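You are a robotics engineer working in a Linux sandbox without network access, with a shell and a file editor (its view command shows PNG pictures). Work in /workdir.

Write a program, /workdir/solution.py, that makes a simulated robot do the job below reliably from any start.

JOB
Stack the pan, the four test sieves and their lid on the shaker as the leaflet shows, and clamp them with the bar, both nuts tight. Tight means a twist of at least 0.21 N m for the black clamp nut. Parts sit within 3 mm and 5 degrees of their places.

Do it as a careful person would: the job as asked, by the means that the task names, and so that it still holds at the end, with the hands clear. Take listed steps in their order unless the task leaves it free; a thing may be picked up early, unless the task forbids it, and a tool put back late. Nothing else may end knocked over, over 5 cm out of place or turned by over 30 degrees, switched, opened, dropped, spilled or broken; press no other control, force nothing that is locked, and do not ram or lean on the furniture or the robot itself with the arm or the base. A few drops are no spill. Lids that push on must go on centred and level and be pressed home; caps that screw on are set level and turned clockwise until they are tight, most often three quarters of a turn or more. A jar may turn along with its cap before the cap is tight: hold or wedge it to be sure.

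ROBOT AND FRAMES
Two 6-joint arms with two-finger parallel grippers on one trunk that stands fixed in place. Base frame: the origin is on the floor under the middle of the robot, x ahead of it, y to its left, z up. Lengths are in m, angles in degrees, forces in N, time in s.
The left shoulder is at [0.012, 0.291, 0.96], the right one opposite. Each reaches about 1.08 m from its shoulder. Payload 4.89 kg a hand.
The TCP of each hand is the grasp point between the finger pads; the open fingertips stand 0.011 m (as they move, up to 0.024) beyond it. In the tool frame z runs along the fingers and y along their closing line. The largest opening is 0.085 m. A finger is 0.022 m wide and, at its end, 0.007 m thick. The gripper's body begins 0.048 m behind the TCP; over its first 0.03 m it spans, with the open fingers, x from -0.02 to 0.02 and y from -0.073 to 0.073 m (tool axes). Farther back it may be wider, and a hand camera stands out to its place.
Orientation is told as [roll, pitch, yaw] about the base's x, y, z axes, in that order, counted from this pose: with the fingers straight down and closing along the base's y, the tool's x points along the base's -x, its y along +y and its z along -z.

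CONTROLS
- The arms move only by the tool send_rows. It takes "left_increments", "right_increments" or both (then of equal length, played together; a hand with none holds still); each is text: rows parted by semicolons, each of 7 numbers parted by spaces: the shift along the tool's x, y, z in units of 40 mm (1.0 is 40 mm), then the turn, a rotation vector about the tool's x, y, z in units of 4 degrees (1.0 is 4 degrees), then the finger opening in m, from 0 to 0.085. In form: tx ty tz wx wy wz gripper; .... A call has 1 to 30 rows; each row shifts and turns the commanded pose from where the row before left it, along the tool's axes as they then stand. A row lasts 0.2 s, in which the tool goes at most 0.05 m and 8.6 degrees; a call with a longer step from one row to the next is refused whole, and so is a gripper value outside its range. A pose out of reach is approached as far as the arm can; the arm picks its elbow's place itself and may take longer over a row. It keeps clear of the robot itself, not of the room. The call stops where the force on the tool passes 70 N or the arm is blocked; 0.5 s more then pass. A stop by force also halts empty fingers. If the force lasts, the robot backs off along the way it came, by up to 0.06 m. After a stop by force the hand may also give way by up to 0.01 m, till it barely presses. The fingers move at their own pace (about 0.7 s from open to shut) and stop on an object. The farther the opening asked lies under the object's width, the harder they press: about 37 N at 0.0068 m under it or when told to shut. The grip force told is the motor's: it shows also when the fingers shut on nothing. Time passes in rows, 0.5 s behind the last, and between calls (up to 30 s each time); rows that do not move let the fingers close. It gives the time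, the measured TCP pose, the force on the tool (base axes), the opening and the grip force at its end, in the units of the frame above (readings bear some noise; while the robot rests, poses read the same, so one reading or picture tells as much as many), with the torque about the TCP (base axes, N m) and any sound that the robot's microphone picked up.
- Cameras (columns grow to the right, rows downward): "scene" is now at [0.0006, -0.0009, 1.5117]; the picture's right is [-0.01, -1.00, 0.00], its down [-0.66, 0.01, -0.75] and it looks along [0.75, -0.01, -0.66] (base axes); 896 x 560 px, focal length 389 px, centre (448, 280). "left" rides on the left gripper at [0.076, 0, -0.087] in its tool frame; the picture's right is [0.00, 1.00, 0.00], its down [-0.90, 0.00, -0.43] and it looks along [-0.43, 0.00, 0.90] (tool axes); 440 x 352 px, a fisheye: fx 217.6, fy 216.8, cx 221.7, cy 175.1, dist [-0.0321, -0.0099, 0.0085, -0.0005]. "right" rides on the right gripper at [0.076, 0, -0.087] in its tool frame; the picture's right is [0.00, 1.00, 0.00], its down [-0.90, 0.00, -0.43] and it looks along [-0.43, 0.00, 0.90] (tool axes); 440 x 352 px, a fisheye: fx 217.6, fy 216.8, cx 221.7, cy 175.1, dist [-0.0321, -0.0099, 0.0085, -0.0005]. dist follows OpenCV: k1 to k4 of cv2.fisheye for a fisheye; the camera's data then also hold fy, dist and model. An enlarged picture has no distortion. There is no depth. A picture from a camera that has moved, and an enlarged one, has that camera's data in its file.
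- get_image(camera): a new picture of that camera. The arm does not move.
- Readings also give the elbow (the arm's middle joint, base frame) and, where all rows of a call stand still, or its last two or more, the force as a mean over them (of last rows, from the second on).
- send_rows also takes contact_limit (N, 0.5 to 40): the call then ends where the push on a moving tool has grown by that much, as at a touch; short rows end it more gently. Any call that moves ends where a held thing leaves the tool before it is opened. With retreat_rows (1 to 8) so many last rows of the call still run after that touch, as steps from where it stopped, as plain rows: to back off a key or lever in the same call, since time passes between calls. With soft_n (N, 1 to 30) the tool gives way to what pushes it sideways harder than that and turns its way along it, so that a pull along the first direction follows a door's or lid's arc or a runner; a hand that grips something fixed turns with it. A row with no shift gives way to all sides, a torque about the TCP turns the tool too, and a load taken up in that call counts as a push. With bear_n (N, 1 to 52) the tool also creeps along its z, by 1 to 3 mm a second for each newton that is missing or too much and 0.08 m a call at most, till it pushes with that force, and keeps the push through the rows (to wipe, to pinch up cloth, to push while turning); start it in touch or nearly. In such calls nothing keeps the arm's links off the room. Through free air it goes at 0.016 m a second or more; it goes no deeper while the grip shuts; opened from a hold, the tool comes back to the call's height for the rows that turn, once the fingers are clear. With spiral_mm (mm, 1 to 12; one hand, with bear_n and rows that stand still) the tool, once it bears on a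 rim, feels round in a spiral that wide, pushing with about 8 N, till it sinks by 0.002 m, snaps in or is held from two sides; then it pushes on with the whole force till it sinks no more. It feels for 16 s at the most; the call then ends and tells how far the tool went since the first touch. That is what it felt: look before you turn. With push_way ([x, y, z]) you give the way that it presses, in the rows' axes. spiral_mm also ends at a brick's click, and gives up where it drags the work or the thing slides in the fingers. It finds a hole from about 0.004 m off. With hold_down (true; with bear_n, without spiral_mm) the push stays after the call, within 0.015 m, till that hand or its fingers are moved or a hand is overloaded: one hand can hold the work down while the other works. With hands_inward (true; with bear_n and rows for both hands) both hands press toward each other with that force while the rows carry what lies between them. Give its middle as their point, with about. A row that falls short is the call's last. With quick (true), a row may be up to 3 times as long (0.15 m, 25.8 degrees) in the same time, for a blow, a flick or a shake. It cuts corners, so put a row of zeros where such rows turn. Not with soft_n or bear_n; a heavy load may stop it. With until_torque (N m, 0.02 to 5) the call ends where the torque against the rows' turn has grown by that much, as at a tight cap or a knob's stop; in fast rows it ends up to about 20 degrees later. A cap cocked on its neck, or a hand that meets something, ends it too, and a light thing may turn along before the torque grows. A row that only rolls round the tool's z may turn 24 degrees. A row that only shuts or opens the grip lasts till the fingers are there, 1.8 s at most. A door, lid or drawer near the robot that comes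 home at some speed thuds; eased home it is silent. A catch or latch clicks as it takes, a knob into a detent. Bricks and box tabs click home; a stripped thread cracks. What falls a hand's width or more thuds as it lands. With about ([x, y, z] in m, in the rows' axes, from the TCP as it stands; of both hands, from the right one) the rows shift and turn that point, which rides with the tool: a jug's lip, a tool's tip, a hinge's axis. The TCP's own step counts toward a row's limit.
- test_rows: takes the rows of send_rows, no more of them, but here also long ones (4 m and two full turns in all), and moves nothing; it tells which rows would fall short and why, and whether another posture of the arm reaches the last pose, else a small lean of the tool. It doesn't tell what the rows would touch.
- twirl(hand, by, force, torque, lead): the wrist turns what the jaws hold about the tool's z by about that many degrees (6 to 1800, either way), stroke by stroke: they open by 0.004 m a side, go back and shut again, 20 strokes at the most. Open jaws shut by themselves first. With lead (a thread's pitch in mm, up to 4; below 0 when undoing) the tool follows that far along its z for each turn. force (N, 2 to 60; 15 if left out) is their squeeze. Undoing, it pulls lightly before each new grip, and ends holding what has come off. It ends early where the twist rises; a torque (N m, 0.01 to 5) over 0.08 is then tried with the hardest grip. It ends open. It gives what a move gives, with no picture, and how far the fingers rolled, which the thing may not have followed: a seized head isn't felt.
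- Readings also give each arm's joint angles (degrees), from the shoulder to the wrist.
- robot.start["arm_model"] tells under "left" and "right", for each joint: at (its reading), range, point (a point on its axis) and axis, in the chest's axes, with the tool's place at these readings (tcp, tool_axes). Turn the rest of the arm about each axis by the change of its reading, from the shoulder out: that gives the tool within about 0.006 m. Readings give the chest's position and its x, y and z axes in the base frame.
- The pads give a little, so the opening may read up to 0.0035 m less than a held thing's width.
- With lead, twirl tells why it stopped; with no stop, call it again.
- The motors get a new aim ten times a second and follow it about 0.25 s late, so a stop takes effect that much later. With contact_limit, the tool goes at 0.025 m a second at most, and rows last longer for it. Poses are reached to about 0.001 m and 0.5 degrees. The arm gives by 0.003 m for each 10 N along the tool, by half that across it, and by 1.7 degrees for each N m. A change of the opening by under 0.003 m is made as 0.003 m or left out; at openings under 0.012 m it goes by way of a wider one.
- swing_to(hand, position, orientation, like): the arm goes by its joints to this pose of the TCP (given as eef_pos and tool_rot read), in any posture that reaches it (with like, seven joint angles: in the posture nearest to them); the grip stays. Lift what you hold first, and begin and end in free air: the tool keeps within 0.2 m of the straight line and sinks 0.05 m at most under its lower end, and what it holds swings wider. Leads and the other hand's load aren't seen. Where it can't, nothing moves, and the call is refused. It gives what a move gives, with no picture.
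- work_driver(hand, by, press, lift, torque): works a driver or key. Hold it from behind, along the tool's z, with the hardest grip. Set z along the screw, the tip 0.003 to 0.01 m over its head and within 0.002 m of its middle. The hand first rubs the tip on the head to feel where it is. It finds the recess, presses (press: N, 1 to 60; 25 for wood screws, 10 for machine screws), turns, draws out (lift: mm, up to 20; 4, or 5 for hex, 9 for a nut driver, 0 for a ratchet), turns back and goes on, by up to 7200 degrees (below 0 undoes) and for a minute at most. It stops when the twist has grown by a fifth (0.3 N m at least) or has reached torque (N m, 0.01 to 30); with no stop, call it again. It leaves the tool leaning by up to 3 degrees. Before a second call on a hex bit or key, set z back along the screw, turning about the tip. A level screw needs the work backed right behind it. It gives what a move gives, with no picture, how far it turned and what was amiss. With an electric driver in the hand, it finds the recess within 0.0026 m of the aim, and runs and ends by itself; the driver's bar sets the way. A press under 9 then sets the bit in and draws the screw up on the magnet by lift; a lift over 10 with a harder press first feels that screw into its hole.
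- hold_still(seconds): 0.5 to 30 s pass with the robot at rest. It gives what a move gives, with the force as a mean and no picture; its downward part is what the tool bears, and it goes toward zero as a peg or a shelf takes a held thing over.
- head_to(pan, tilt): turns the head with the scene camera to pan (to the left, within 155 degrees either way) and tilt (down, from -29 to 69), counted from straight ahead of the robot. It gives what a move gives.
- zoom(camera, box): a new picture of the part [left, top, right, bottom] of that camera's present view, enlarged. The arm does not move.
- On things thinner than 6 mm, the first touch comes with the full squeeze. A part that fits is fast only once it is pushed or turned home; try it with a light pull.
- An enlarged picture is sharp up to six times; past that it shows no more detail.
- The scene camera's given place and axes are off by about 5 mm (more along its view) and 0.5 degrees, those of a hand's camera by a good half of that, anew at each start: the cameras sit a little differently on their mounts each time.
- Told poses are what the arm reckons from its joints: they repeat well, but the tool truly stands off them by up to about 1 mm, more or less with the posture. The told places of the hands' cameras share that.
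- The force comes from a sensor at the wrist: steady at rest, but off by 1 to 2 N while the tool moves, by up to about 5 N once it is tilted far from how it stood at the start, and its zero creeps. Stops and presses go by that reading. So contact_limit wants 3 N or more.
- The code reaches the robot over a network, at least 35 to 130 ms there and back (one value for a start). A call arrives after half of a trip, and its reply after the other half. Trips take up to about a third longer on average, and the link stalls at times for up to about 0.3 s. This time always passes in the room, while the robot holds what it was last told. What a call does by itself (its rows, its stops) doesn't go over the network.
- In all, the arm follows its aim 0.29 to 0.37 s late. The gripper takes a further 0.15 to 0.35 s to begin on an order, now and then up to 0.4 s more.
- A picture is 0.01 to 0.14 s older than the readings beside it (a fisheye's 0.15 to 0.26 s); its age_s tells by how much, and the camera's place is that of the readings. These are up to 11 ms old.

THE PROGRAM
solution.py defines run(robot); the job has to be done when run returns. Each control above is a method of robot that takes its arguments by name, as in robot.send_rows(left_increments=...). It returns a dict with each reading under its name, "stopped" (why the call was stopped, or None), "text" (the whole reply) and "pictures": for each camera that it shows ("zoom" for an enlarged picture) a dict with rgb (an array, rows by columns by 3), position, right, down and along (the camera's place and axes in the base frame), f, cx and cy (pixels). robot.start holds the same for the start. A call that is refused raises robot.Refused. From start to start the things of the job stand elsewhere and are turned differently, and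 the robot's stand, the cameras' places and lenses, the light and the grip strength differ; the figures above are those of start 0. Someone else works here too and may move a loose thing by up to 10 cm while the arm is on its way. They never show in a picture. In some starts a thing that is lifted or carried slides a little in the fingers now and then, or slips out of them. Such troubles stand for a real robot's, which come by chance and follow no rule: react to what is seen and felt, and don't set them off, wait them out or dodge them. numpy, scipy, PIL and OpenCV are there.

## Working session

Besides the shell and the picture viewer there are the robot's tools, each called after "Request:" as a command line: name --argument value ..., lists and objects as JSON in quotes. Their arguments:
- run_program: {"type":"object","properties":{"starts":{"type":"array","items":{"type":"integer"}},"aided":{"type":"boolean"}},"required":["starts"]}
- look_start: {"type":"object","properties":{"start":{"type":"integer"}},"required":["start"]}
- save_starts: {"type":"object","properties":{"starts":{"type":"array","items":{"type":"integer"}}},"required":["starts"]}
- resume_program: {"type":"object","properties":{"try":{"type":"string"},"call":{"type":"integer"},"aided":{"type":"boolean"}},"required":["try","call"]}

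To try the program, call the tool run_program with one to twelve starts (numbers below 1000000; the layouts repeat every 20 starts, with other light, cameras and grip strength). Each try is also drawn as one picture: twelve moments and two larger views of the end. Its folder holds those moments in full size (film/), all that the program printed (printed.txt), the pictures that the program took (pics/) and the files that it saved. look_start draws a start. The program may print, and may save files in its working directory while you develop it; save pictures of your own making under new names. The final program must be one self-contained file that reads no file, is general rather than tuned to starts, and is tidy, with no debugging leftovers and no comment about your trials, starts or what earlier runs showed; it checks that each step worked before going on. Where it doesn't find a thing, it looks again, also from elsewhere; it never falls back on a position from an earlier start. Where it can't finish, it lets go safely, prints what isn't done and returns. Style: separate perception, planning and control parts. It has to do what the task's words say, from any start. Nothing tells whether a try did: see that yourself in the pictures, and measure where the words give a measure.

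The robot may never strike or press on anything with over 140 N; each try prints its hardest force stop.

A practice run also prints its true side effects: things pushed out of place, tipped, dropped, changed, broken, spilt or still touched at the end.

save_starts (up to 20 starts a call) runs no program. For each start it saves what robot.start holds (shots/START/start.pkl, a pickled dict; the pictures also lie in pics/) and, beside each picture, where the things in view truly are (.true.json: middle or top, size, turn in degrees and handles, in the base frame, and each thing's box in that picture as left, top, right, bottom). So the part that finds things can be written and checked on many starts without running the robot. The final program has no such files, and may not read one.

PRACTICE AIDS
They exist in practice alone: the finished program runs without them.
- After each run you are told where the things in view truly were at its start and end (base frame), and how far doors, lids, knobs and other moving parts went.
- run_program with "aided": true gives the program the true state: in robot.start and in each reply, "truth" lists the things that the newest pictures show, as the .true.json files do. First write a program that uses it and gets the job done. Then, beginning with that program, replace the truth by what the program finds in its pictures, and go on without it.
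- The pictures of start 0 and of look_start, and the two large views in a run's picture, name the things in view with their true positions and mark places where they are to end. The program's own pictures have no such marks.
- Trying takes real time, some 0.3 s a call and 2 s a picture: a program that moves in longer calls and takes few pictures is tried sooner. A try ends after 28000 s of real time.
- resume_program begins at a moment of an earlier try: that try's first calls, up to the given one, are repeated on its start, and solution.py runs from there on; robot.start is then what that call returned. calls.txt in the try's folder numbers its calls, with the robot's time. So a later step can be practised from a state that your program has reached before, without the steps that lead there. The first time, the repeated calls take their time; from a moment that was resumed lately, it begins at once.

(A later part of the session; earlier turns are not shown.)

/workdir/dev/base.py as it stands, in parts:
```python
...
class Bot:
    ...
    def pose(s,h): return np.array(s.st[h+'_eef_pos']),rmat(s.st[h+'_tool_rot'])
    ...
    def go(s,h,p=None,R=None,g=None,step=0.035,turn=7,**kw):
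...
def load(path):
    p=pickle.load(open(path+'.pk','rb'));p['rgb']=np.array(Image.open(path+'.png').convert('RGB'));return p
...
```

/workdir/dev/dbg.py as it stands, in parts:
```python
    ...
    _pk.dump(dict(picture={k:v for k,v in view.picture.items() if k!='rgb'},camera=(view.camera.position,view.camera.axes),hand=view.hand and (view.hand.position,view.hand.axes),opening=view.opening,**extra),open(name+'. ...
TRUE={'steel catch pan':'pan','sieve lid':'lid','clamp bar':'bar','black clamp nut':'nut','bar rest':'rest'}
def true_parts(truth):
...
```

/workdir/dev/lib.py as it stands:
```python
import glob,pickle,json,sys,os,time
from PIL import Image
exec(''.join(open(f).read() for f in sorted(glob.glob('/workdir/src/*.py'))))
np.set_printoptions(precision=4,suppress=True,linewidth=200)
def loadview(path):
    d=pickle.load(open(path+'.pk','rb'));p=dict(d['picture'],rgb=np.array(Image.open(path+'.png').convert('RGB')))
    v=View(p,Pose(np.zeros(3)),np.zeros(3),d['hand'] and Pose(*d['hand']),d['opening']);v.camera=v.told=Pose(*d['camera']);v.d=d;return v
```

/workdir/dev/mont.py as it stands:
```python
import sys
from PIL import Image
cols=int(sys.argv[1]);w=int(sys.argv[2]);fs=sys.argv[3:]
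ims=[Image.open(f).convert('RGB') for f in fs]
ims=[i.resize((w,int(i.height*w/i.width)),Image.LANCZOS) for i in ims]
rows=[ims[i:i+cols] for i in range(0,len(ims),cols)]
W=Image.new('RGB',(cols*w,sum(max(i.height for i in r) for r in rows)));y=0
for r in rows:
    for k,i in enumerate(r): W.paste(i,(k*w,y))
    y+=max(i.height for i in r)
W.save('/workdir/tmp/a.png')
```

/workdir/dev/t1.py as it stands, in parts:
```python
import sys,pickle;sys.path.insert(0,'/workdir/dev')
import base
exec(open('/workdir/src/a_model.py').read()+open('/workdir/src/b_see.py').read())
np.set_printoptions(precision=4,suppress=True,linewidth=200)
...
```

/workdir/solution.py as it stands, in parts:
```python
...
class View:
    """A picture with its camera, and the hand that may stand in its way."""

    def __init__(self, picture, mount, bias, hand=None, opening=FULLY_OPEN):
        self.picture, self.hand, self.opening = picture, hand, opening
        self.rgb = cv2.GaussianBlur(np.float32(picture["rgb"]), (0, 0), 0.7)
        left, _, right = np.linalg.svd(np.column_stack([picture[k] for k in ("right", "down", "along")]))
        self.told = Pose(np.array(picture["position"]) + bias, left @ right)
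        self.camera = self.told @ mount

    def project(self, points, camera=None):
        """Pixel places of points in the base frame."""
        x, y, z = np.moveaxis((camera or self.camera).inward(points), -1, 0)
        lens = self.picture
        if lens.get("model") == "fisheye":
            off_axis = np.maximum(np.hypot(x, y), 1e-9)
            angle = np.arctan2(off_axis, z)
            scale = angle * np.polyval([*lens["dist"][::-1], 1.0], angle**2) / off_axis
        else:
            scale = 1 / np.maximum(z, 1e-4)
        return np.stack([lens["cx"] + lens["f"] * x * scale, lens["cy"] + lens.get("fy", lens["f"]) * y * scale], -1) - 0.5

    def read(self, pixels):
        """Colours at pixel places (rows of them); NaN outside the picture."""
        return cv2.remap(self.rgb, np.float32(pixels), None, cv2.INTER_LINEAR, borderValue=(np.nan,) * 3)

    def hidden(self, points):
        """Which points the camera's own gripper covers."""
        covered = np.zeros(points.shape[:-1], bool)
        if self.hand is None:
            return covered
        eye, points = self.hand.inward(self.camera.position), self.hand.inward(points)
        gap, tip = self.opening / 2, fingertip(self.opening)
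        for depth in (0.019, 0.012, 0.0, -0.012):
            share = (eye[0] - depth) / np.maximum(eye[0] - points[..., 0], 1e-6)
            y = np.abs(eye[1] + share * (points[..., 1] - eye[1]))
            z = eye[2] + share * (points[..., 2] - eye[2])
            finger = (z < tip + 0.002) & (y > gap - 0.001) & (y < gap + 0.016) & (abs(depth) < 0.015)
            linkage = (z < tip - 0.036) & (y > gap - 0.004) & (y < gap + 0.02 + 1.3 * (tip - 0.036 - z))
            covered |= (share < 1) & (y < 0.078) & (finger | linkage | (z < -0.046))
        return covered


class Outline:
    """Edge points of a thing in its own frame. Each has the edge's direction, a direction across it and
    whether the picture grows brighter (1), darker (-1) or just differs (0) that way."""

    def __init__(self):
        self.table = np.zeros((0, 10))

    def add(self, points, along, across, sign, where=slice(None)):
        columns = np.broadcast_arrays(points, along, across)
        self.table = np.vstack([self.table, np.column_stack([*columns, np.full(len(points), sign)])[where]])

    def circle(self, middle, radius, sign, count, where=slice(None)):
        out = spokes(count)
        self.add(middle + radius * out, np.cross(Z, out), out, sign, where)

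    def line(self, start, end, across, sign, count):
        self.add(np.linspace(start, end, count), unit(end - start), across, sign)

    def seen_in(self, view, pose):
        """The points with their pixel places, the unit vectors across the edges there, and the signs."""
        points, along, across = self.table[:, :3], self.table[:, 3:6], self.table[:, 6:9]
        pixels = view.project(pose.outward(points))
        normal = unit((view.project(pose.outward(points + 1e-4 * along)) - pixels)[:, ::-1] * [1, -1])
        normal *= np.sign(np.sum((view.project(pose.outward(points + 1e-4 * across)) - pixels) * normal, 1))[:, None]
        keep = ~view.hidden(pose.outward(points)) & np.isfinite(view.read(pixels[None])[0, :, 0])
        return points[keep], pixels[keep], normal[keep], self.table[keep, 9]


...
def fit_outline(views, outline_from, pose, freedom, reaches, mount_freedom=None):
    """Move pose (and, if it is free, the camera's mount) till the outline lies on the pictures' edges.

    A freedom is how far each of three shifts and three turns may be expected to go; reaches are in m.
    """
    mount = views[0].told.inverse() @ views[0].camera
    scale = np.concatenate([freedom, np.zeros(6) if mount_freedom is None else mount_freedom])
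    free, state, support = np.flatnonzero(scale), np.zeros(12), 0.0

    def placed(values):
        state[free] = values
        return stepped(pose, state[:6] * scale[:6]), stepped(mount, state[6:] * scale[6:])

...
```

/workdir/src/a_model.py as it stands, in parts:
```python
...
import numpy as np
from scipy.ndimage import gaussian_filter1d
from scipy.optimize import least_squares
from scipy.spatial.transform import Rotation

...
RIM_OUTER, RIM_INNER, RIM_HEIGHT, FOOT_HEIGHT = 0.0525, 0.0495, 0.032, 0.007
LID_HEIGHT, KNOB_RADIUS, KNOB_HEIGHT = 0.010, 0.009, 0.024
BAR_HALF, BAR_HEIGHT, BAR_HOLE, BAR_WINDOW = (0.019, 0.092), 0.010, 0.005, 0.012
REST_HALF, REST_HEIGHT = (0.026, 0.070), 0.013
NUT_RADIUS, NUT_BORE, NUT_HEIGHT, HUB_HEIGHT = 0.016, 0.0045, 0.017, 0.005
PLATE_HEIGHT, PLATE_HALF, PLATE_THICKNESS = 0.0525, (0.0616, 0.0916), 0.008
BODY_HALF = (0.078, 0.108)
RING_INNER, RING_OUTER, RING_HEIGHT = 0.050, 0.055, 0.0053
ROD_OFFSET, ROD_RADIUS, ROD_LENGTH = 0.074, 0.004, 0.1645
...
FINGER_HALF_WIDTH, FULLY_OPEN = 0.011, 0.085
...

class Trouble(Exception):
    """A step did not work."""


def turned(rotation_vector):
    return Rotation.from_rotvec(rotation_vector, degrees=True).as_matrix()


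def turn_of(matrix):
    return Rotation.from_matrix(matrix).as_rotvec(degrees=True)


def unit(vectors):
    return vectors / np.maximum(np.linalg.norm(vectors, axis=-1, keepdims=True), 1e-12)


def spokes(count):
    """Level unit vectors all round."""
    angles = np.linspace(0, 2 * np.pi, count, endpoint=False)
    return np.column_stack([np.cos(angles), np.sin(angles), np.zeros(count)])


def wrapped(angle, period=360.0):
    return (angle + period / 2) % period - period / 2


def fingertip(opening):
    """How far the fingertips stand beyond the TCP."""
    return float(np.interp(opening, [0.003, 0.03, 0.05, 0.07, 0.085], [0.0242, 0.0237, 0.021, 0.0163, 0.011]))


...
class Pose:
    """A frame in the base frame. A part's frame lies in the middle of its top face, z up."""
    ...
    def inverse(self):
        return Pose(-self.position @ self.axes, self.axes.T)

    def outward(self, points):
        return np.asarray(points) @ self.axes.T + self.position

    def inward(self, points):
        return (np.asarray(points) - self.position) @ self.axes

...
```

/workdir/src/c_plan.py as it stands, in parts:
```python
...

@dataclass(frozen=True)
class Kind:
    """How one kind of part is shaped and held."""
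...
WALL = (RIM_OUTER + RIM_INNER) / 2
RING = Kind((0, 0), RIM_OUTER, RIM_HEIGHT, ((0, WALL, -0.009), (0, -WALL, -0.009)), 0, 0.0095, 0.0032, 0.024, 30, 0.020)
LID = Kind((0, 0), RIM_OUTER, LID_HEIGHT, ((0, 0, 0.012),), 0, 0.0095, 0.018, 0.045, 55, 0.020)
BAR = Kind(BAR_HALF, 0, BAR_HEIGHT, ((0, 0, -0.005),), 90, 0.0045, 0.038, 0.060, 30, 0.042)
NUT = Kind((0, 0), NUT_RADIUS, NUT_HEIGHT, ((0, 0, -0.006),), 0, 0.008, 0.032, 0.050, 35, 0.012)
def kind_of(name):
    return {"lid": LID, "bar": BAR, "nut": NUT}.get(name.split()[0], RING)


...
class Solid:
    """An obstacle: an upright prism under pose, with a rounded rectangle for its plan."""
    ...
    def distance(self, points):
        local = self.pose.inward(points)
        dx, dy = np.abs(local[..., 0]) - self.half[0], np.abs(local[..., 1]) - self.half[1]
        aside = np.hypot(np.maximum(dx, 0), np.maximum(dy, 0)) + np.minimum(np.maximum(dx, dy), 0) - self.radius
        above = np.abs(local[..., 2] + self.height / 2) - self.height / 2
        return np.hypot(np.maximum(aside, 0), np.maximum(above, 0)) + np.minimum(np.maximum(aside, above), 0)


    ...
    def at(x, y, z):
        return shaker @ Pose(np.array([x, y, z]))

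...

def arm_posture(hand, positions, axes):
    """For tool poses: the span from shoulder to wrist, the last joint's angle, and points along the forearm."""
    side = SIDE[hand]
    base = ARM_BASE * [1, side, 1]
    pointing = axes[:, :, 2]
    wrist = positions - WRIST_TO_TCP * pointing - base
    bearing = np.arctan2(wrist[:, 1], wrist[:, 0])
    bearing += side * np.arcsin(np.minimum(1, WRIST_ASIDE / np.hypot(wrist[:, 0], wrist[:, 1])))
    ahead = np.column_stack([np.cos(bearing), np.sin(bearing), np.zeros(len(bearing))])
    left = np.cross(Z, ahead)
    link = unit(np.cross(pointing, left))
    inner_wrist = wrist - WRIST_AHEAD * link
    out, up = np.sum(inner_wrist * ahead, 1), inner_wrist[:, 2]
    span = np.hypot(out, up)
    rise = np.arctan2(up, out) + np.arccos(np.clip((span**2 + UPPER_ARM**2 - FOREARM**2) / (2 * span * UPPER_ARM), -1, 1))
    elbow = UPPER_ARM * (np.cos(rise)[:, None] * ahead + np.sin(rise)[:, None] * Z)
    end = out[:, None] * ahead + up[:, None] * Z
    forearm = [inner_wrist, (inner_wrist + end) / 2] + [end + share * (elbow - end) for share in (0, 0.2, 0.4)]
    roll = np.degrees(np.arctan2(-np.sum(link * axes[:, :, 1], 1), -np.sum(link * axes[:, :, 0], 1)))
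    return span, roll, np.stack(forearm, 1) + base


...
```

View /workdir/tmp/a.png

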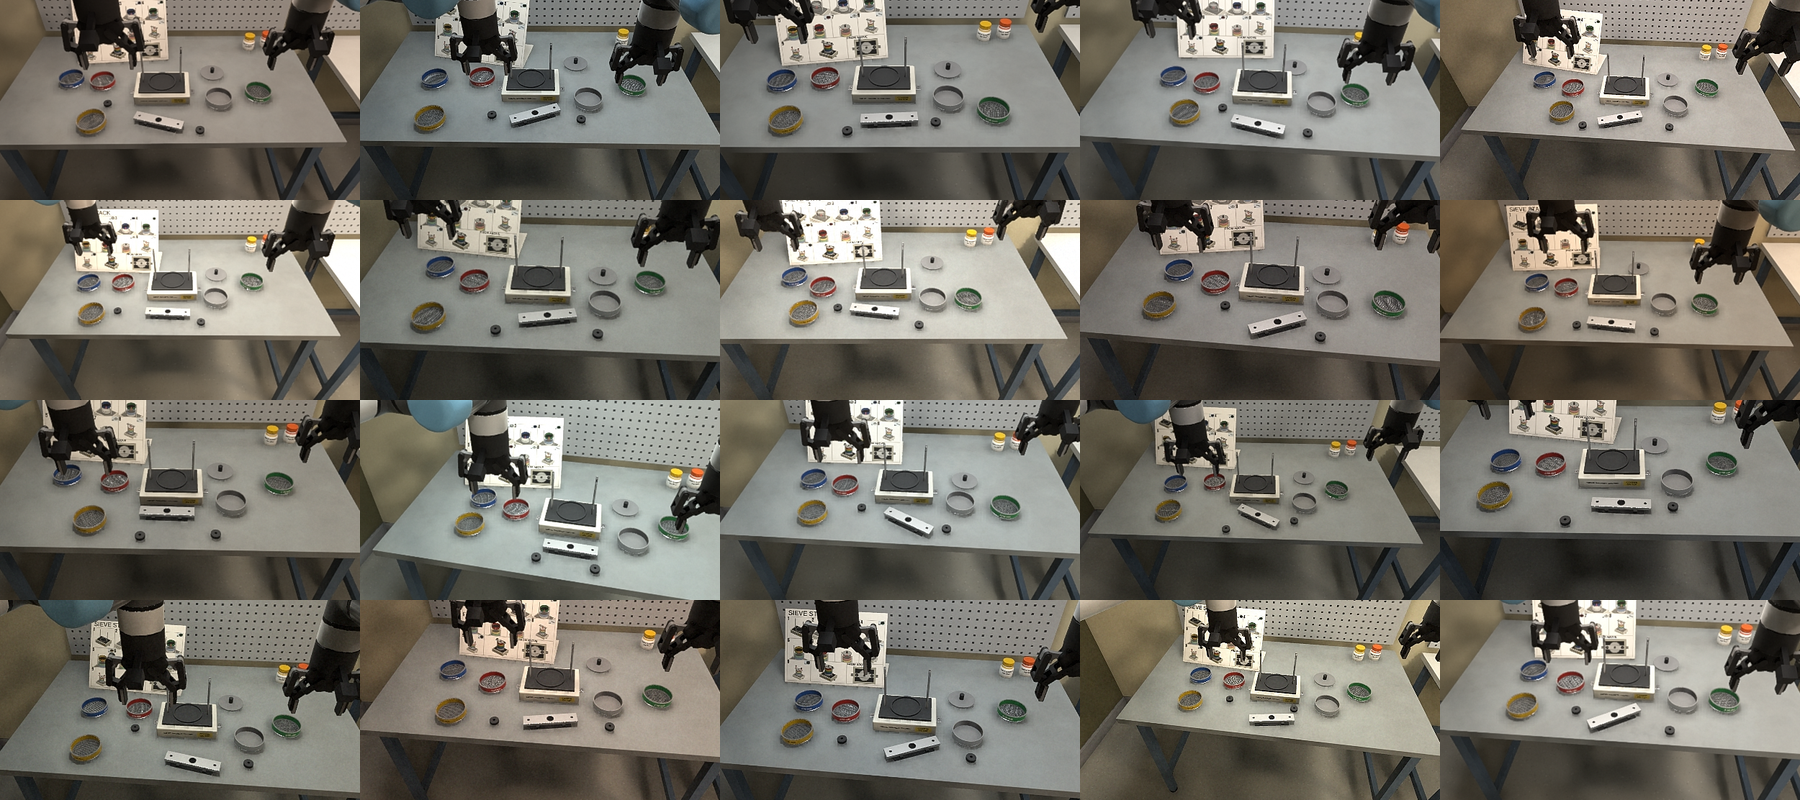

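```bash
cd /workdir; cp -r src tmp/src_old; python3 - <<'E'
s=open('src/a_model.py').read()
s=s.replace("from scipy.ndimage import gaussian_filter1d\nfrom scipy.optimize import least_squares\n","from scipy import ndimage\n")
p=open('src/c_plan.py').read()
i=p.index("@dataclass(frozen=True)\nclass Kind");j=p.index("@dataclass\nclass Solid")
kinds=p[i:j];p=p[:i]+p[j:]
s=s.replace("class Trouble(Exception):",kinds+"class Trouble(Exception):")
open('src/a_model.py','w').write(s);open('src/c_plan.py','w').write(p)
E
cat > src/b_see.py <<'E'


# ======================================================================================
# Perception
# ======================================================================================


class View:
    """A picture with its camera, and the hand that may stand in its way."""

    def __init__(self, picture, mount, bias, hand=None, opening=FULLY_OPEN):
        self.picture, self.hand, self.opening = picture, hand, opening
        self.rgb = cv2.GaussianBlur(np.float32(picture["rgb"]), (0, 0), 0.7)
        self.fisheye = picture.get("model") == "fisheye"
        if self.fisheye:
            rows, columns = np.indices(self.rgb.shape[:2])
            self.rgb[np.hypot(columns - picture["cx"], rows - picture["cy"]) > 1.02 * picture["f"]] = np.nan
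        left, _, right = np.linalg.svd(np.column_stack([picture[k] for k in ("right", "down", "along")]))
        self.told = Pose(np.array(picture["position"]) + bias, left @ right)
        self.camera = self.told @ mount

    def project(self, points, camera=None):
        """Pixel places of points in the base frame."""
        x, y, z = np.moveaxis((camera or self.camera).inward(points), -1, 0)
        lens = self.picture
        if self.fisheye:
            off_axis = np.maximum(np.hypot(x, y), 1e-9)
            angle = np.arctan2(off_axis, z)
            scale = angle * np.polyval([*lens["dist"][::-1], 1.0], angle**2) / off_axis
        else:
            scale = 1 / np.maximum(z, 1e-4)
        return np.stack([lens["cx"] + lens["f"] * x * scale, lens["cy"] + lens.get("fy", lens["f"]) * y * scale], -1) - 0.5

    def read(self, pixels):
        """Colours at pixel places (rows of them); NaN outside the picture."""
        return cv2.remap(self.rgb, np.float32(pixels), None, cv2.INTER_LINEAR, borderValue=(np.nan,) * 3)

    def hidden(self, points):
        """Which points the camera's own gripper covers."""
        covered = np.zeros(points.shape[:-1], bool)
        if self.hand is None:
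            return covered
        eye, points = self.hand.inward(self.camera.position), self.hand.inward(points)
        gap, tip = self.opening / 2, fingertip(self.opening)
        for depth in (0.019, 0.012, 0.0, -0.012):
            share = (eye[0] - depth) / np.maximum(eye[0] - points[..., 0], 1e-6)
            y = np.abs(eye[1] + share * (points[..., 1] - eye[1]))
            z = eye[2] + share * (points[..., 2] - eye[2])
            finger = (z < tip + 0.002) & (y > gap - 0.001) & (y < gap + 0.016) & (abs(depth) < 0.015)
            linkage = (z < tip - 0.036) & (y > gap - 0.004) & (y < gap + 0.02 + 1.3 * (tip - 0.036 - z))
            covered |= (share < 1) & (y < 0.078) & (finger | linkage | (z < -0.046))
        return covered


class Outline:
    """Edge points of a thing in its own frame. Each has the edge's direction, a direction across it and
    whether the picture grows brighter (1), darker (-1) or just differs (0) that way."""

    def __init__(self):
        self.table = np.zeros((0, 10))

    def add(self, points, along, across, sign, where=slice(None)):
        columns = np.broadcast_arrays(points, along, across)
        self.table = np.vstack([self.table, np.column_stack([*columns, np.full(len(points), sign)])[where]])

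    def circle(self, middle, radius, sign, count, where=slice(None)):
        out = spokes(count)
        self.add(middle + radius * out, np.cross(Z, out), out, sign, where)

    def line(self, start, end, across, sign, count):
        self.add(np.linspace(start, end, count), unit(end - start), across, sign)

    def flanks(self, eye, foot, radius, length, sign, count):
        """Both sides of an upright cylinder."""
        sight = (eye - foot) * [1, 1, 0]
        if np.linalg.norm(sight) > 3 * radius:
            share = radius / np.linalg.norm(sight)
            for side in (-1, 1):
                out = share * unit(sight) + side * np.sqrt(1 - share**2) * np.cross(Z, unit(sight))
                self.line(foot + radius * out, foot + radius * out + length * Z, out, sign, count)

    def seen_in(self, view, pose):
        """The points with their pixel places, the unit vectors across the edges there, and the signs."""
        points, along, across = self.table[:, :3], self.table[:, 3:6], self.table[:, 6:9]
        pixels = view.project(pose.outward(points))
        normal = unit((view.project(pose.outward(points + 1e-4 * along)) - pixels)[:, ::-1] * [1, -1])
        normal *= np.sign(np.sum((view.project(pose.outward(points + 1e-4 * across)) - pixels) * normal, 1))[:, None]
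        keep = ~view.hidden(pose.outward(points)) & np.isfinite(view.read(pixels[None])[0, :, 0])
        return points[keep], pixels[keep], normal[keep], self.table[keep, 9]


def facing(eye, middle, radius, count):
    """How squarely the wall of an upright cylinder faces eye at each of count points round it (-1 to 1)."""
    out = spokes(count)
    return np.sum(out * unit(eye - middle - radius * out), 1)


def rectangle_sides(half):
    """For each side of a rectangle: the way out, the side's middle and half of its run."""
    return [(s * out, s * out * a, along * b) for out, along, (a, b) in ((X, Y, half), (Y, X, half[::-1])) for s in (1, -1)]


def ring_outline(eye):
    outline = Outline()
    for radius in (RIM_OUTER, RIM_INNER):
        outline.circle(0 * Z, radius, 0, 120)
    return outline


def lid_outline(eye):
    outline = Outline()
    outline.circle(0 * Z, RIM_OUTER, 0, 120)
    outline.circle(-LID_DISC * Z, RIM_OUTER, 0, 120, facing(eye, 0 * Z, RIM_OUTER, 120) > 0.3)
    outline.circle(0 * Z, KNOB_RADIUS, 1, 40, facing(eye, 0 * Z, KNOB_RADIUS, 40) > 0.05)
    outline.circle(KNOB_HEIGHT * Z, KNOB_RADIUS, 1, 40, facing(eye, KNOB_HEIGHT * Z, KNOB_RADIUS, 40) < -0.05)
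    outline.flanks(eye, 0.003 * Z, KNOB_RADIUS, KNOB_HEIGHT - 0.006, 1, 10)
    return outline


def bar_outline(eye):
    outline = Outline()
    for out, middle, run in rectangle_sides(BAR_HALF):
        outline.line(middle - 0.92 * run, middle + 0.92 * run, out, 0, int(np.linalg.norm(run) / 0.0015))
    for side in (1, -1):
        outline.circle(side * ROD_OFFSET * Y, BAR_HOLE, 0, 24)
    outline.circle(0 * Z, BAR_WINDOW, 0, 36)
    return outline


def nut_outline(eye):
    outline, low = Outline(), (HUB_HEIGHT - NUT_HEIGHT) * Z
    near = facing(eye, 0 * Z, NUT_RADIUS, 60)
    outline.circle(0 * Z, NUT_RADIUS, 1, 60, near < 0)
    outline.circle(0 * Z, NUT_RADIUS, 0, 60, near > 0.2)
    outline.circle(low, NUT_RADIUS, 1, 60, near > 0.05)
    outline.circle(0 * Z, NUT_BORE, 0, 24)
    outline.flanks(eye, 0.85 * low, NUT_RADIUS, -0.7 * low[2], 1, 5)
    return outline


def shaker_outline(eye):
    """The empty shaker; its frame lies in the middle of the plate."""
    outline = Outline()
    for out, middle, run in rectangle_sides(PLATE_HALF):
        slope = (eye - middle) @ out / eye[2]
        if slope > -0.65:
            middle = middle - Z * PLATE_THICKNESS * (slope > 0)
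            outline.line(middle - 0.9 * run, middle + 0.9 * run, out, 1, 30)
    near = facing(eye, RING_HEIGHT * Z, RING_INNER, 72)
    outline.circle(RING_HEIGHT * Z, RING_INNER, 1, 72, near < -0.24)
    outline.circle(RING_HEIGHT * Z, RING_OUTER, -1, 72, near > 0.24)
    for side in (1, -1):
        outline.flanks(eye, side * ROD_OFFSET * Y + 0.05 * Z, ROD_RADIUS, ROD_LENGTH - 0.056, 1, 25)
    return outline


OUTLINES = {RING: ring_outline, LID: lid_outline, BAR: bar_outline, NUT: nut_outline}
PROFILE_STEP = 0.25


def edges_across(view, pixels, normal, signs, reach):
    """Two tables over the points and the offsets across them: where the nearest edge lies, and how clear it is."""
    steps = np.arange(-reach, reach + 0.01, PROFILE_STEP)
    line, along = pixels[:, None] + steps[:, None] * normal[:, None], normal[:, None, ::-1] * [1, -1]
    profiles = np.mean([view.read(line + aside * along) for aside in (-2, -1, 0, 1, 2)], 0)
    slopes = ndimage.gaussian_filter1d(profiles, 2, axis=1, order=1, mode="nearest") / PROFILE_STEP
    change = np.where(signs[:, None] == 0, np.linalg.norm(slopes, axis=-1) / np.sqrt(3), signs[:, None] * slopes.mean(-1))
    strength = np.nan_to_num(change / (profiles.mean(-1) + 25))
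    strength *= (strength > 0.008) & (strength == ndimage.maximum_filter1d(strength, 9, axis=1))
    nearest = ndimage.distance_transform_edt(strength == 0, (1e4, 1), return_distances=False, return_indices=True)[1]
    strength = np.take_along_axis(strength, nearest, 1)
    return steps[nearest], strength / (strength + 0.012)


def best_match(slopes, places, clarity, start, spread):
    """Slide points onto their nearest edges from many guesses round start; give the best state and its support.

    slopes tells how many pixels each point moves across its edge for each element of the state.
    """
    guesses = np.random.default_rng(0).normal(size=(int(20 + 700 * spread), len(start)))
    guesses[0] = 0
    states, rows = start + spread * guesses, np.arange(len(slopes))
    squares = (slopes[:, :, None] * slopes[:, None]).reshape(len(slopes), -1)
    for softness in (4, 3, 2, 1.5, 1, 1, 0.8, 0.8, 0.8):
        moves = (states - start) @ slopes.T
        columns = np.clip(np.rint(moves / PROFILE_STEP).astype(int) + places.shape[1] // 2, 0, places.shape[1] - 1)
        misses, weights = places[rows, columns] - moves, clarity[rows, columns]
        support = np.mean(weights * np.exp(-(misses**2) / 2), 1)
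        weights = weights / (1 + (misses / softness) ** 2) ** 2
        stiffness = (weights @ squares).reshape(-1, len(start), len(start)) + np.eye(len(start))
        states = states + np.linalg.solve(stiffness, ((weights * misses) @ slopes - states)[..., None])[..., 0]
    best = np.argmax(support - 0.008 * np.sum(states**2, 1))
    return states[best], support[best]


@dataclass
class Fit:
    pose: Pose
    mount: Pose
    support: float


def fit_outline(views, outline_from, pose, freedom, mount_freedom=(0,) * 6):
    """Move pose (and, if it is free, the camera's mount) till the outline lies on the pictures' edges.

    A freedom is how far each of three shifts and three turns may be expected to go.
    """
    mount = views[0].told.inverse() @ views[0].camera
    scale = np.array([*freedom, *mount_freedom], float)
    basis = np.diag(scale)[scale > 0]

    def placed(state):
        return [start @ Pose(step[:3], turned(step[3:])) for start, step in zip((pose, mount), (state @ basis).reshape(2, 6))]

    state, support = np.zeros(len(basis)), 0.0
    for spread in (1.0, 0.3, 0.05):
        thing, camera = placed(state)
        nudged = [placed(state + nudge) for nudge in 0.01 * np.eye(len(state))]
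        seen, slopes = [], []
        for view in views:
            view.camera = view.told @ camera
            points, pixels, normal, signs = outline_from(thing.inward(view.camera.position)).seen_in(view, thing)
            if len(points) >= 12:
                seen.append((view, pixels, normal, signs))
                moved = np.array([view.project(t.outward(points), view.told @ c) for t, c in nudged])
                slopes.append(np.sum((moved - pixels) * normal, 2).T / 0.01)
        if not seen:
            return Fit(pose, mount, 0.0)
        slopes = np.vstack(slopes)
        reach = int(5 + 2.5 * spread * np.linalg.norm(slopes, axis=1).max())
        places, clarity = (np.vstack(table) for table in zip(*(edges_across(*points, reach) for points in seen)))
        state, support = best_match(slopes, places, clarity, state, spread)
    return Fit(*placed(state), support)


CELL = 0.0015
HUES = {"red": 3, "yellow": 47, "green": 135, "blue": 213}


def cues_of(name):
    """What tells a thing from above: (cue, weight, height over its top face, outline or points)."""

    def discs(*radii):
        return np.vstack([radius * spokes(36) for radius in radii])

    overhead = 10 * Z
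    if name == "shaker":
        plate = Outline()
        for out, middle, run in rectangle_sides(PLATE_HALF):
            plate.line(middle - run, middle + run, out, 0, 60)
        plate.circle(0 * Z, RING_OUTER, 0, 120)
        body = plate.table[:240, :3] + 0.011 * plate.table[:240, 6:9]
        return [("edge", 0.6, 0, plate), ("dark", 0.6, 0, 0.9 * plate.table[:, :3]), ("dark", -0.6, -0.008, body)]
    kind = kind_of(name)
    if kind is BAR:
        face = np.array([(x, y, 0) for x in (-0.013, 0.013) for y in np.linspace(-0.085, 0.085, 30)])
        return [("edge", 1.2, 0, bar_outline(overhead)), ("dark", -0.4, 0, face)]
    if kind is NUT:
        return [("dark", 1.0, -0.006, discs(0.009, 0.012, 0.0145)), ("dark", -1.2, -0.006, discs(0.024, 0.028))]
    knob = ("dark", 0.5 if kind is LID else -0.5, KNOB_HEIGHT / 2, discs(0.003, 0.0065))
    if kind is LID:
        rim = Outline()
        rim.circle(0 * Z, RIM_OUTER, 0, 120)
        return [("edge", 0.8, 0, rim), knob, ("dark", -0.7, 0, discs(0.024, 0.036)), ("colour", -1.0, 0, discs(0.046))]
    rim, wall = ring_outline(overhead), discs(WALL)
    if name == "pan":
        return [("edge", 1.1, 0, rim), knob, ("colour", -1.5, -0.013, wall)]
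    return [("edge", 0.8, 0, rim), (name, 0.7, -0.013, wall), ("colour", -0.7, -0.013, wall), (name, 0.7, -0.013, wall)]


class Overhead:
    """Level planes of some views, redrawn as seen from above, to search for things in."""

    def __init__(self, views, middle, half):
        self.views, self.layers = views, {}
        x, y = np.meshgrid(*(m + np.arange(-h, h, CELL) for m, h in zip(middle, half)), indexing="ij")
        self.grid = np.dstack([x, y, 0 * x])

    def layer(self, height):
        """Maps of the cues in the plane at height; they are zero where no view sees it."""
        height = round(height, 4)
        if height not in self.layers:
            points, rgb = self.grid + height * Z, np.full(self.grid.shape, np.nan, np.float32)
            for view in self.views:
                rgb = np.where(np.isnan(rgb) & ~view.hidden(points)[..., None], view.read(view.project(points)), rgb)
            logs = np.log(rgb + 12)
            logs -= np.nanmedian(logs[::4, ::4], (0, 1))
            red, green, blue = np.moveaxis(np.nan_to_num(logs), -1, 0)
            slope = np.nan_to_num(np.gradient(logs, axis=0) + 1j * np.gradient(logs, axis=1))
            tint = red + green * np.exp(2j * np.pi / 3) + blue * np.exp(-2j * np.pi / 3)
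            cues = {
                "edge": np.mean(slope**2, -1) / (np.mean(np.abs(slope) ** 2, -1) + 0.025**2),
                "dark": np.clip((-np.maximum(np.maximum(red, green), blue) - 0.3) / 0.25, 0, 1),
                "colour": np.clip((np.abs(tint) - 0.22) / 0.25, 0, 1),
            }
            for name, hue in HUES.items():
                cues[name] = cues["colour"] * np.clip(3 - np.abs(wrapped(np.angle(tint, deg=True) - hue)) / 9, 0, 1)
            self.layers[height] = cues
        return self.layers[height]

    def likeness(self, cues, height, yaw):
        """For each place: how much it looks like a thing with these cues that has its top face at height."""
        total = 0
        for cue, weight, rise, shape in cues:
            table = shape.table if cue == "edge" else shape
            cells = np.rint(table[:, :3] @ turned(yaw * Z).T / CELL).astype(int)[:, :2]
            values = ((table[:, 6] + 1j * table[:, 7]) * np.exp(1j * np.radians(yaw))) ** 2 if cue == "edge" else 1
            size = np.abs(cells).max()
            kernel = np.zeros((2 * size + 1,) * 2, complex)
            np.add.at(kernel, tuple((cells + size).T), values * weight / len(cells))
            for part in (np.real, np.imag)[: 1 + (cue == "edge")]:
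                image = np.float32(part(self.layer(height + rise)[cue]))
                total = total + cv2.filter2D(image, -1, np.float32(part(kernel)), borderType=cv2.BORDER_CONSTANT)
        return total

    def find(self, name, height, taken=()):
        """The likeliest pose of a thing, outside the solids taken, and its likeness."""
        free = np.ones(self.grid.shape[:2], bool)
        for solid in taken:
            free &= solid.distance(self.grid + solid.pose.position[2] * Z) > 0.004
        yaws = {"bar": np.arange(-90, 90, 2), "shaker": np.arange(-30, 31, 2)}.get(name, [0])
        cues, found = cues_of(name), []
        for yaw in yaws:
            scores = np.where(free, self.likeness(cues, height, yaw), -1)
            cell = np.unravel_index(scores.argmax(), scores.shape)
            found.append((Pose(self.grid[cell] + height * Z, turned(yaw * Z)), scores[cell]))
        return max(found, key=lambda pair: pair[1])
E
python3 - <<'E'
s=open('/workdir/src/a_model.py').read()
s=s.replace("LID_HEIGHT, KNOB_RADIUS, KNOB_HEIGHT = 0.010, 0.009, 0.024","LID_HEIGHT, LID_DISC, KNOB_RADIUS, KNOB_HEIGHT = 0.010, 0.003, 0.009, 0.024")
open('/workdir/src/a_model.py','w').write(s)
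E
sed -n 50,90p dev/base.py | grep -n -A6 "def load"; cat > dev/t2.py <<'E'
exec(open('/workdir/dev/lib.py').read())
sys.path.insert(0,'/workdir/dev');import base
TRUE={'steel catch pan':'pan','sieve lid':'lid','clamp bar':'bar','black clamp nut':'nut','bar rest':'rest'}
for i in range(10):
    vs=[View(base.load(f'runs/003_start{i}/{n}'),Pose(np.zeros(3)),np.zeros(3)) for n in('zl','zr')]
    tr=json.load(open(f'shots/{i}/pics/000_scene.true.json'));tr=tr if isinstance(tr,list) else tr['things']
    t0=time.time();o=Overhead(vs,(.85,.03),(.33,.62));sh,s=o.find('shaker',.7925);out=[f'{i} sh {sh.position[:2].round(3)} {sh.yaw:.0f} {s:.2f}']
    taken=[Solid(sh,BODY_HALF,0,.1)]
    for n in ['bar','blue','green','yellow','red','lid','pan','nut','nut','nut']:
        k=kind_of(n);p,s=o.find(n,.74+k.height+(REST_HEIGHT if k is BAR else 0),taken)
        s2=o.find(n,p.position[2],taken+[Solid(p,k.half,k.radius,.1)])[1]
        taken+=[Solid(p,k.half,k.radius,.1)]
        e=min([np.linalg.norm(np.array(t['centre'][:2])-p.position[:2]) for t in tr if TRUE.get(t['name'],t['name'].split()[0])==n]+[.999])
        out.append(f'{n[:3]} {e*1000:.0f} {s:.2f}/{s2:.2f}')
    print(' | '.join(out),'%.1fs'%(time.time()-t0))
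E
python3 dev/t2.py
```

```text
34:def load(path):
35-    p=pickle.load(open(path+'.pk','rb'));p['rgb']=np.array(Image.open(path+'.png').convert('RGB'));return p
36-def tool(az,tilt,yaw=0):
37-    return rv([0,0,az])@rv([0,-tilt,0])@rv([0,0,yaw])@R0
0 sh [0.885 0.055] -0 1.07 | bar 10 1.08/0.59 | blu 8 1.21/0.67 | gre 7 1.20/0.67 | yel 5 1.33/0.67 | red 8 1.31/0.67 | lid 10 1.00/0.60 | pan 9 0.92/0.37 | nut 6 0.94/0.87 | nut 6 0.87/0.76 | nut 393 0.76/0.67 21.4s
1 sh [0.873 0.046] -0 1.07 | bar 5 1.09/0.51 | blu 14 1.14/0.64 | gre 5 1.20/0.64 | yel 11 1.26/0.64 | red 12 1.28/0.64 | lid 7 1.06/0.59 | pan 5 0.88/0.37 | nut 8 0.93/0.92 | nut 5 0.92/0.80 | nut 411 0.80/0.67 19.4s
2 sh [0.885 0.049] -0 1.07 | bar 7 1.07/0.55 | blu 5 1.19/0.66 | gre 7 1.20/0.66 | yel 4 1.30/0.66 | red 4 1.30/0.66 | lid 10 0.99/0.65 | pan 6 0.91/0.33 | nut 3 0.94/0.91 | nut 3 0.91/0.73 | nut 443 0.73/0.67 20.5s
3 sh [0.889 0.04 ] -0 1.05 | bar 10 1.15/0.60 | blu 13 1.19/0.68 | gre 10 1.19/0.68 | yel 12 1.34/0.68 | red 11 1.30/0.68 | lid 15 0.89/0.61 | pan 10 0.94/0.38 | nut 7 0.95/0.88 | nut 12 0.88/0.76 | nut 402 0.76/0.67 22.2s
4 sh [0.862 0.044] -0 1.07 | bar 13 1.09/0.48 | blu 23 1.16/0.60 | gre 19 1.18/0.60 | yel 19 1.29/0.60 | red 21 1.29/0.60 | lid 18 0.99/0.59 | pan 15 0.83/0.29 | nut 17 0.95/0.94 | nut 16 0.94/0.80 | nut 467 0.80/0.72 20.5s
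5 sh [0.87  0.046] 2 1.09 | bar 9 1.14/0.60 | blu 21 1.17/0.69 | gre 6 1.20/0.69 | yel 14 1.28/0.69 | red 17 1.30/0.69 | lid 7 1.01/0.64 | pan 6 0.94/0.41 | nut 10 0.96/0.91 | nut 15 0.91/0.80 | nut 368 0.80/0.74 20.7s
6 sh [0.897 0.047] -0 1.05 | bar 15 1.05/0.49 | blu 16 1.17/0.67 | gre 17 1.22/0.67 | yel 12 1.32/0.67 | red 14 1.29/0.67 | lid 21 0.99/0.63 | pan 16 0.92/0.36 | nut 11 0.91/0.90 | nut 9 0.90/0.79 | nut 451 0.79/0.69 20.9s
7 sh [0.886 0.044] -2 1.06 | bar 8 1.09/0.53 | blu 13 1.21/0.68 | gre 2 1.18/0.68 | yel 9 1.34/0.68 | red 9 1.32/0.68 | lid 9 1.00/0.61 | pan 5 0.94/0.30 | nut 3 0.94/0.88 | nut 7 0.88/0.74 | nut 374 0.74/0.65 19.1s
8 sh [0.885 0.046] -0 1.05 | bar 6 1.05/0.67 | blu 6 1.18/0.67 | gre 6 1.21/0.67 | yel 4 1.31/0.67 | red 5 1.33/0.67 | lid 9 0.95/0.60 | pan 6 0.92/0.35 | nut 4 0.92/0.88 | nut 4 0.88/0.76 | nut 375 0.76/0.63 16.8s
9 sh [0.865 0.056] 2 1.08 | bar 11 1.10/0.45 | blu 23 1.14/0.66 | gre 11 1.19/0.66 | yel 16 1.28/0.66 | red 20 1.29/0.66 | lid 16 0.89/0.60 | pan 10 0.90/0.36 | nut 16 0.96/0.96 | nut 13 0.96/0.82 | nut 467 0.82/0.72 19.8s
```

```bash
cd /workdir; cat > dev/t3.py <<'E'
exec(open('/workdir/dev/lib.py').read())
sys.path.insert(0,'/workdir/dev');import base
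def parts(o,n,p):
    c=np.unravel_index(np.linalg.norm(o.grid[...,:2]-p.position[:2],axis=-1).argmin(),o.grid.shape[:2])
    return ' '.join('%s %.2f'%(q[0],o.likeness([(q[0],1,*q[2:])],p.position[2],p.yaw)[c]) for q in cues_of(n))
vs=[View(base.load(f'runs/003_start9/{n}'),Pose(np.zeros(3)),np.zeros(3)) for n in('zl','zr')]
o=Overhead(vs,(.85,.03),(.33,.62));sh,s=o.find('shaker',.7925);taken=[Solid(sh,BODY_HALF,0,.1)]
for n in ['blue','green','yellow','red','lid','pan','nut','nut','nut','nut']:
    k=kind_of(n);p,s=o.find(n,.74+k.height,taken);taken+=[Solid(p,k.half,k.radius,.1)];print(n,p.position,'%.2f'%s,parts(o,n,p))
for n in ['pan','blue','green','yellow','red','lid','bar','nut']:
    v=loadview(f'runs/007_start0/{n[:3]}_wide');t=v.d['true'];t0=time.time();o=Overhead([v],t[:2],(.2,.2));p,s=o.find(n,t[2]);k=kind_of(n)
    print(n,(p.position-t)*1000,'%.2f/%.2f'%(s,o.find(n,t[2],[Solid(p,k.half,k.radius,.1)])[1]),parts(o,n,p),'%.1f'%(time.time()-t0))
E
python3 dev/t3.py; nproc
```

```text
blue [0.8965 0.4045 0.772 ] 1.14 edge 0.85 blue 0.65 colour 0.65 blue 0.65
green [ 0.7885 -0.3125  0.772 ] 1.19 edge 0.89 green 0.69 colour 0.69 green 0.69
yellow [0.6805 0.364  0.772 ] 1.28 edge 0.84 yellow 0.87 colour 0.87 yellow 0.87
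red [0.868  0.2695 0.772 ] 1.29 edge 0.87 red 0.84 colour 0.84 red 0.84
lid [ 1.0375 -0.0485  0.75  ] 0.89 edge 0.61 dark 1.00 dark 0.14 colour 0.00
pan [ 0.7855 -0.146   0.772 ] 0.90 edge 0.82 dark 0.00 colour 0.00
nut [0.6595 0.1915 0.757 ] 0.96 dark 1.00 dark 0.03
nut [ 0.6385 -0.101   0.757 ] 0.96 dark 1.00 dark 0.04
nut [1.135 0.271 0.757] 0.82 dark 0.88 dark 0.05
nut [1.138 0.214 0.757] 0.72 dark 0.79 dark 0.06
pan [-0.5  1.   0. ] 0.71/0.25 edge 0.65 dark 0.00 colour 0.00 0.1
blue [-0.5  1.   0. ] 0.67/0.32 edge 0.60 blue 0.28 colour 0.28 blue 0.28 0.1
green [-0.5 -2.   0. ] 0.71/0.25 edge 0.68 green 0.23 colour 0.23 green 0.23 0.1
yellow [-2.  1.  0.] 0.77/0.27 edge 0.62 yellow 0.39 colour 0.39 yellow 0.39 0.2
red [-2.  1.  0.] 0.73/0.27 edge 0.63 red 0.32 colour 0.32 red 0.32 0.1
lid [-0.5 -2.   0. ] 0.78/0.56 edge 0.57 dark 1.00 dark 0.24 colour 0.00 0.1
bar [-0.5  2.5  0. ] 0.86/0.37 edge 0.74 dark 0.08 2.6
nut [ 2.5 -0.5  0. ] 0.58/0.49 dark 0.99 dark 0.35 0.1
2
```

```bash
cd /workdir; cat > dev/t4.py <<'E'
exec(open('/workdir/dev/lib.py').read())
def draw(v,outl,pose):
    im=cv2.resize(np.uint8(255*(v.picture['rgb']/255.)**.7),None,fx=2,fy=2,interpolation=cv2.INTER_CUBIC)
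    pts,px,n,s=outl(pose.inward(v.camera.position)).seen_in(v,pose)
    for q in px: cv2.circle(im,tuple(int(c) for c in np.rint((q+.5)*2*16-8)),16,(255,0,255),-1,cv2.LINE_AA,4)
    return im
if __name__=='__main__':
  ims=[]
  for n in ['pan','blue','green','yellow','red','lid','bar','nut']:
    k=kind_of(n)
    for w in('pre','held','post'):
        f=f'runs/007_start0/{n[:3]}_{w}'
        if not os.path.exists(f+'.pk'): continue
        v=loadview(f);p=Pose(v.d['true'],turned(v.d['yaw']*Z));t0=time.time()
        fr=[.003,.003,.001,0,0,0] if w=='pre' else [.002,.002,.002,2,2,0]
        if k is BAR: fr[5]=2
        r=fit_outline([v],OUTLINES[k],p,fr);t1=time.time()-t0
        rng=np.random.default_rng(1);alt=[fit_outline([v],OUTLINES[k],Pose(p.position+rng.normal(size=3)*fr[:3],turned(rng.normal(size=3)*fr[3:])@p.axes),fr).pose.position for _ in range(4)]
        print(n,w,((r.pose.position-p.position)*1000).round(2),turn_of(r.pose.axes@p.axes.T).round(2),'%.2f'%r.support,'dev',(np.linalg.norm(np.array(alt)-r.pose.position,axis=1)*1000).round(2),'%.1fs'%t1)
        Image.fromarray(draw(v,OUTLINES[k],r.pose)).save(f'tmp/{n[:3]}_{w}.png')
E
python3 dev/t4.py; python3 dev/mont.py 3 600 runs/007_start0/nut_wide.png tmp/nut_pre.png tmp/nut_held.png tmp/lid_pre.png tmp/lid_held.png tmp/bar_held.png tmp/pan_held.png tmp/red_held.png tmp/red_post.png
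```

```text
pan pre [-0.1  -0.62  3.19] [0. 0. 0.] 0.74 dev [0.04 0.07 0.01 0.04] 0.1s
pan held [-0.47 -0.47  0.94] [ 0.29 -0.69  0.  ] 0.69 dev [0.42 0.2  0.18 0.48] 0.1s
pan post [-1.43 -0.29  2.88] [-0.24 -0.29  0.  ] 0.77 dev [0.04 0.07 0.03 0.06] 0.1s
blue pre [-1.    1.06  1.8 ] [0. 0. 0.] 0.67 dev [0.04 0.02 0.35 0.02] 0.1s
blue held [-1.31 -0.09 -0.03] [-0.21 -0.06  0.  ] 0.75 dev [0.12 0.23 0.04 0.55] 0.1s
blue post [-1.66 -0.21  1.28] [ 0.08 -0.34 -0.  ] 0.71 dev [0.04 0.09 0.04 0.03] 0.1s
green pre [-0.05 -0.59  3.1 ] [0. 0. 0.] 0.78 dev [0.03 0.01 0.11 0.03] 0.1s
green held [-0.09 -0.1   1.36] [ 0.02  1.75 -0.  ] 0.74 dev [0.32 0.17 0.13 0.38] 0.1s
green post [-0.26 -0.27  3.21] [-0.15 -0.38  0.  ] 0.75 dev [0.06 0.04 0.04 0.02] 0.1s
yellow pre [-1.17  1.78  1.08] [0. 0. 0.] 0.74 dev [0.04 0.04 0.01 0.01] 0.1s
yellow held [-1.97  1.69 -0.56] [-0.37  0.17 -0.  ] 0.73 dev [0.14 0.99 0.21 0.89] 0.1s
yellow post [-1.15 -0.25 -2.83] [5.72 2.51 0.  ] 0.67 dev [0.24 0.25 0.06 0.26] 0.1s
red pre [-0.5   1.24  1.56] [0. 0. 0.] 0.73 dev [0.06 0.04 0.09 0.03] 0.1s
red held [-1.47  0.51  1.1 ] [-1.13 -0.31  0.  ] 0.73 dev [0.09 0.59 0.19 0.48] 0.0s
red post [-0.75 -1.08 -5.88] [4.69 1.98 0.  ] 0.69 dev [5.89 1.3  0.11 0.2 ] 0.1s
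lid pre [-0.21 -1.28  0.81] [0. 0. 0.] 0.48 dev [0.01 0.02 0.01 0.01] 0.1s
lid held [-1.41 -0.2   1.49] [-0.08 -0.03  0.  ] 0.70 dev [0.02 0.03 0.03 0.02] 0.1s
lid post [ 0.07 -1.14 -4.35] [5.35 2.57 0.  ] 0.58 dev [5.55 0.05 0.04 0.11] 0.1s
bar pre [-0.5   2.38  0.18] [ 0.    0.   -0.02] 0.86 dev [0.03 0.11 0.09 0.06] 0.1s
bar held [-1.59  1.73  0.41] [ 0.91 -0.02 -0.11] 0.81 dev [0.42 0.21 0.04 0.13] 0.1s
bar post [-3.15  1.55 -0.34] [ 1.17  0.38 -0.43] 0.37 dev [4.29 0.49 0.77 0.24] 0.1s
nut pre [-1.12  1.72  0.83] [0. 0. 0.] 0.46 dev [0.1  0.09 0.07 0.02] 0.0s
nut held [ 2.8   0.69 -2.84] [0.38 2.26 0.  ] 0.52 dev [0.61 0.8  0.76 0.13] 0.0s
```

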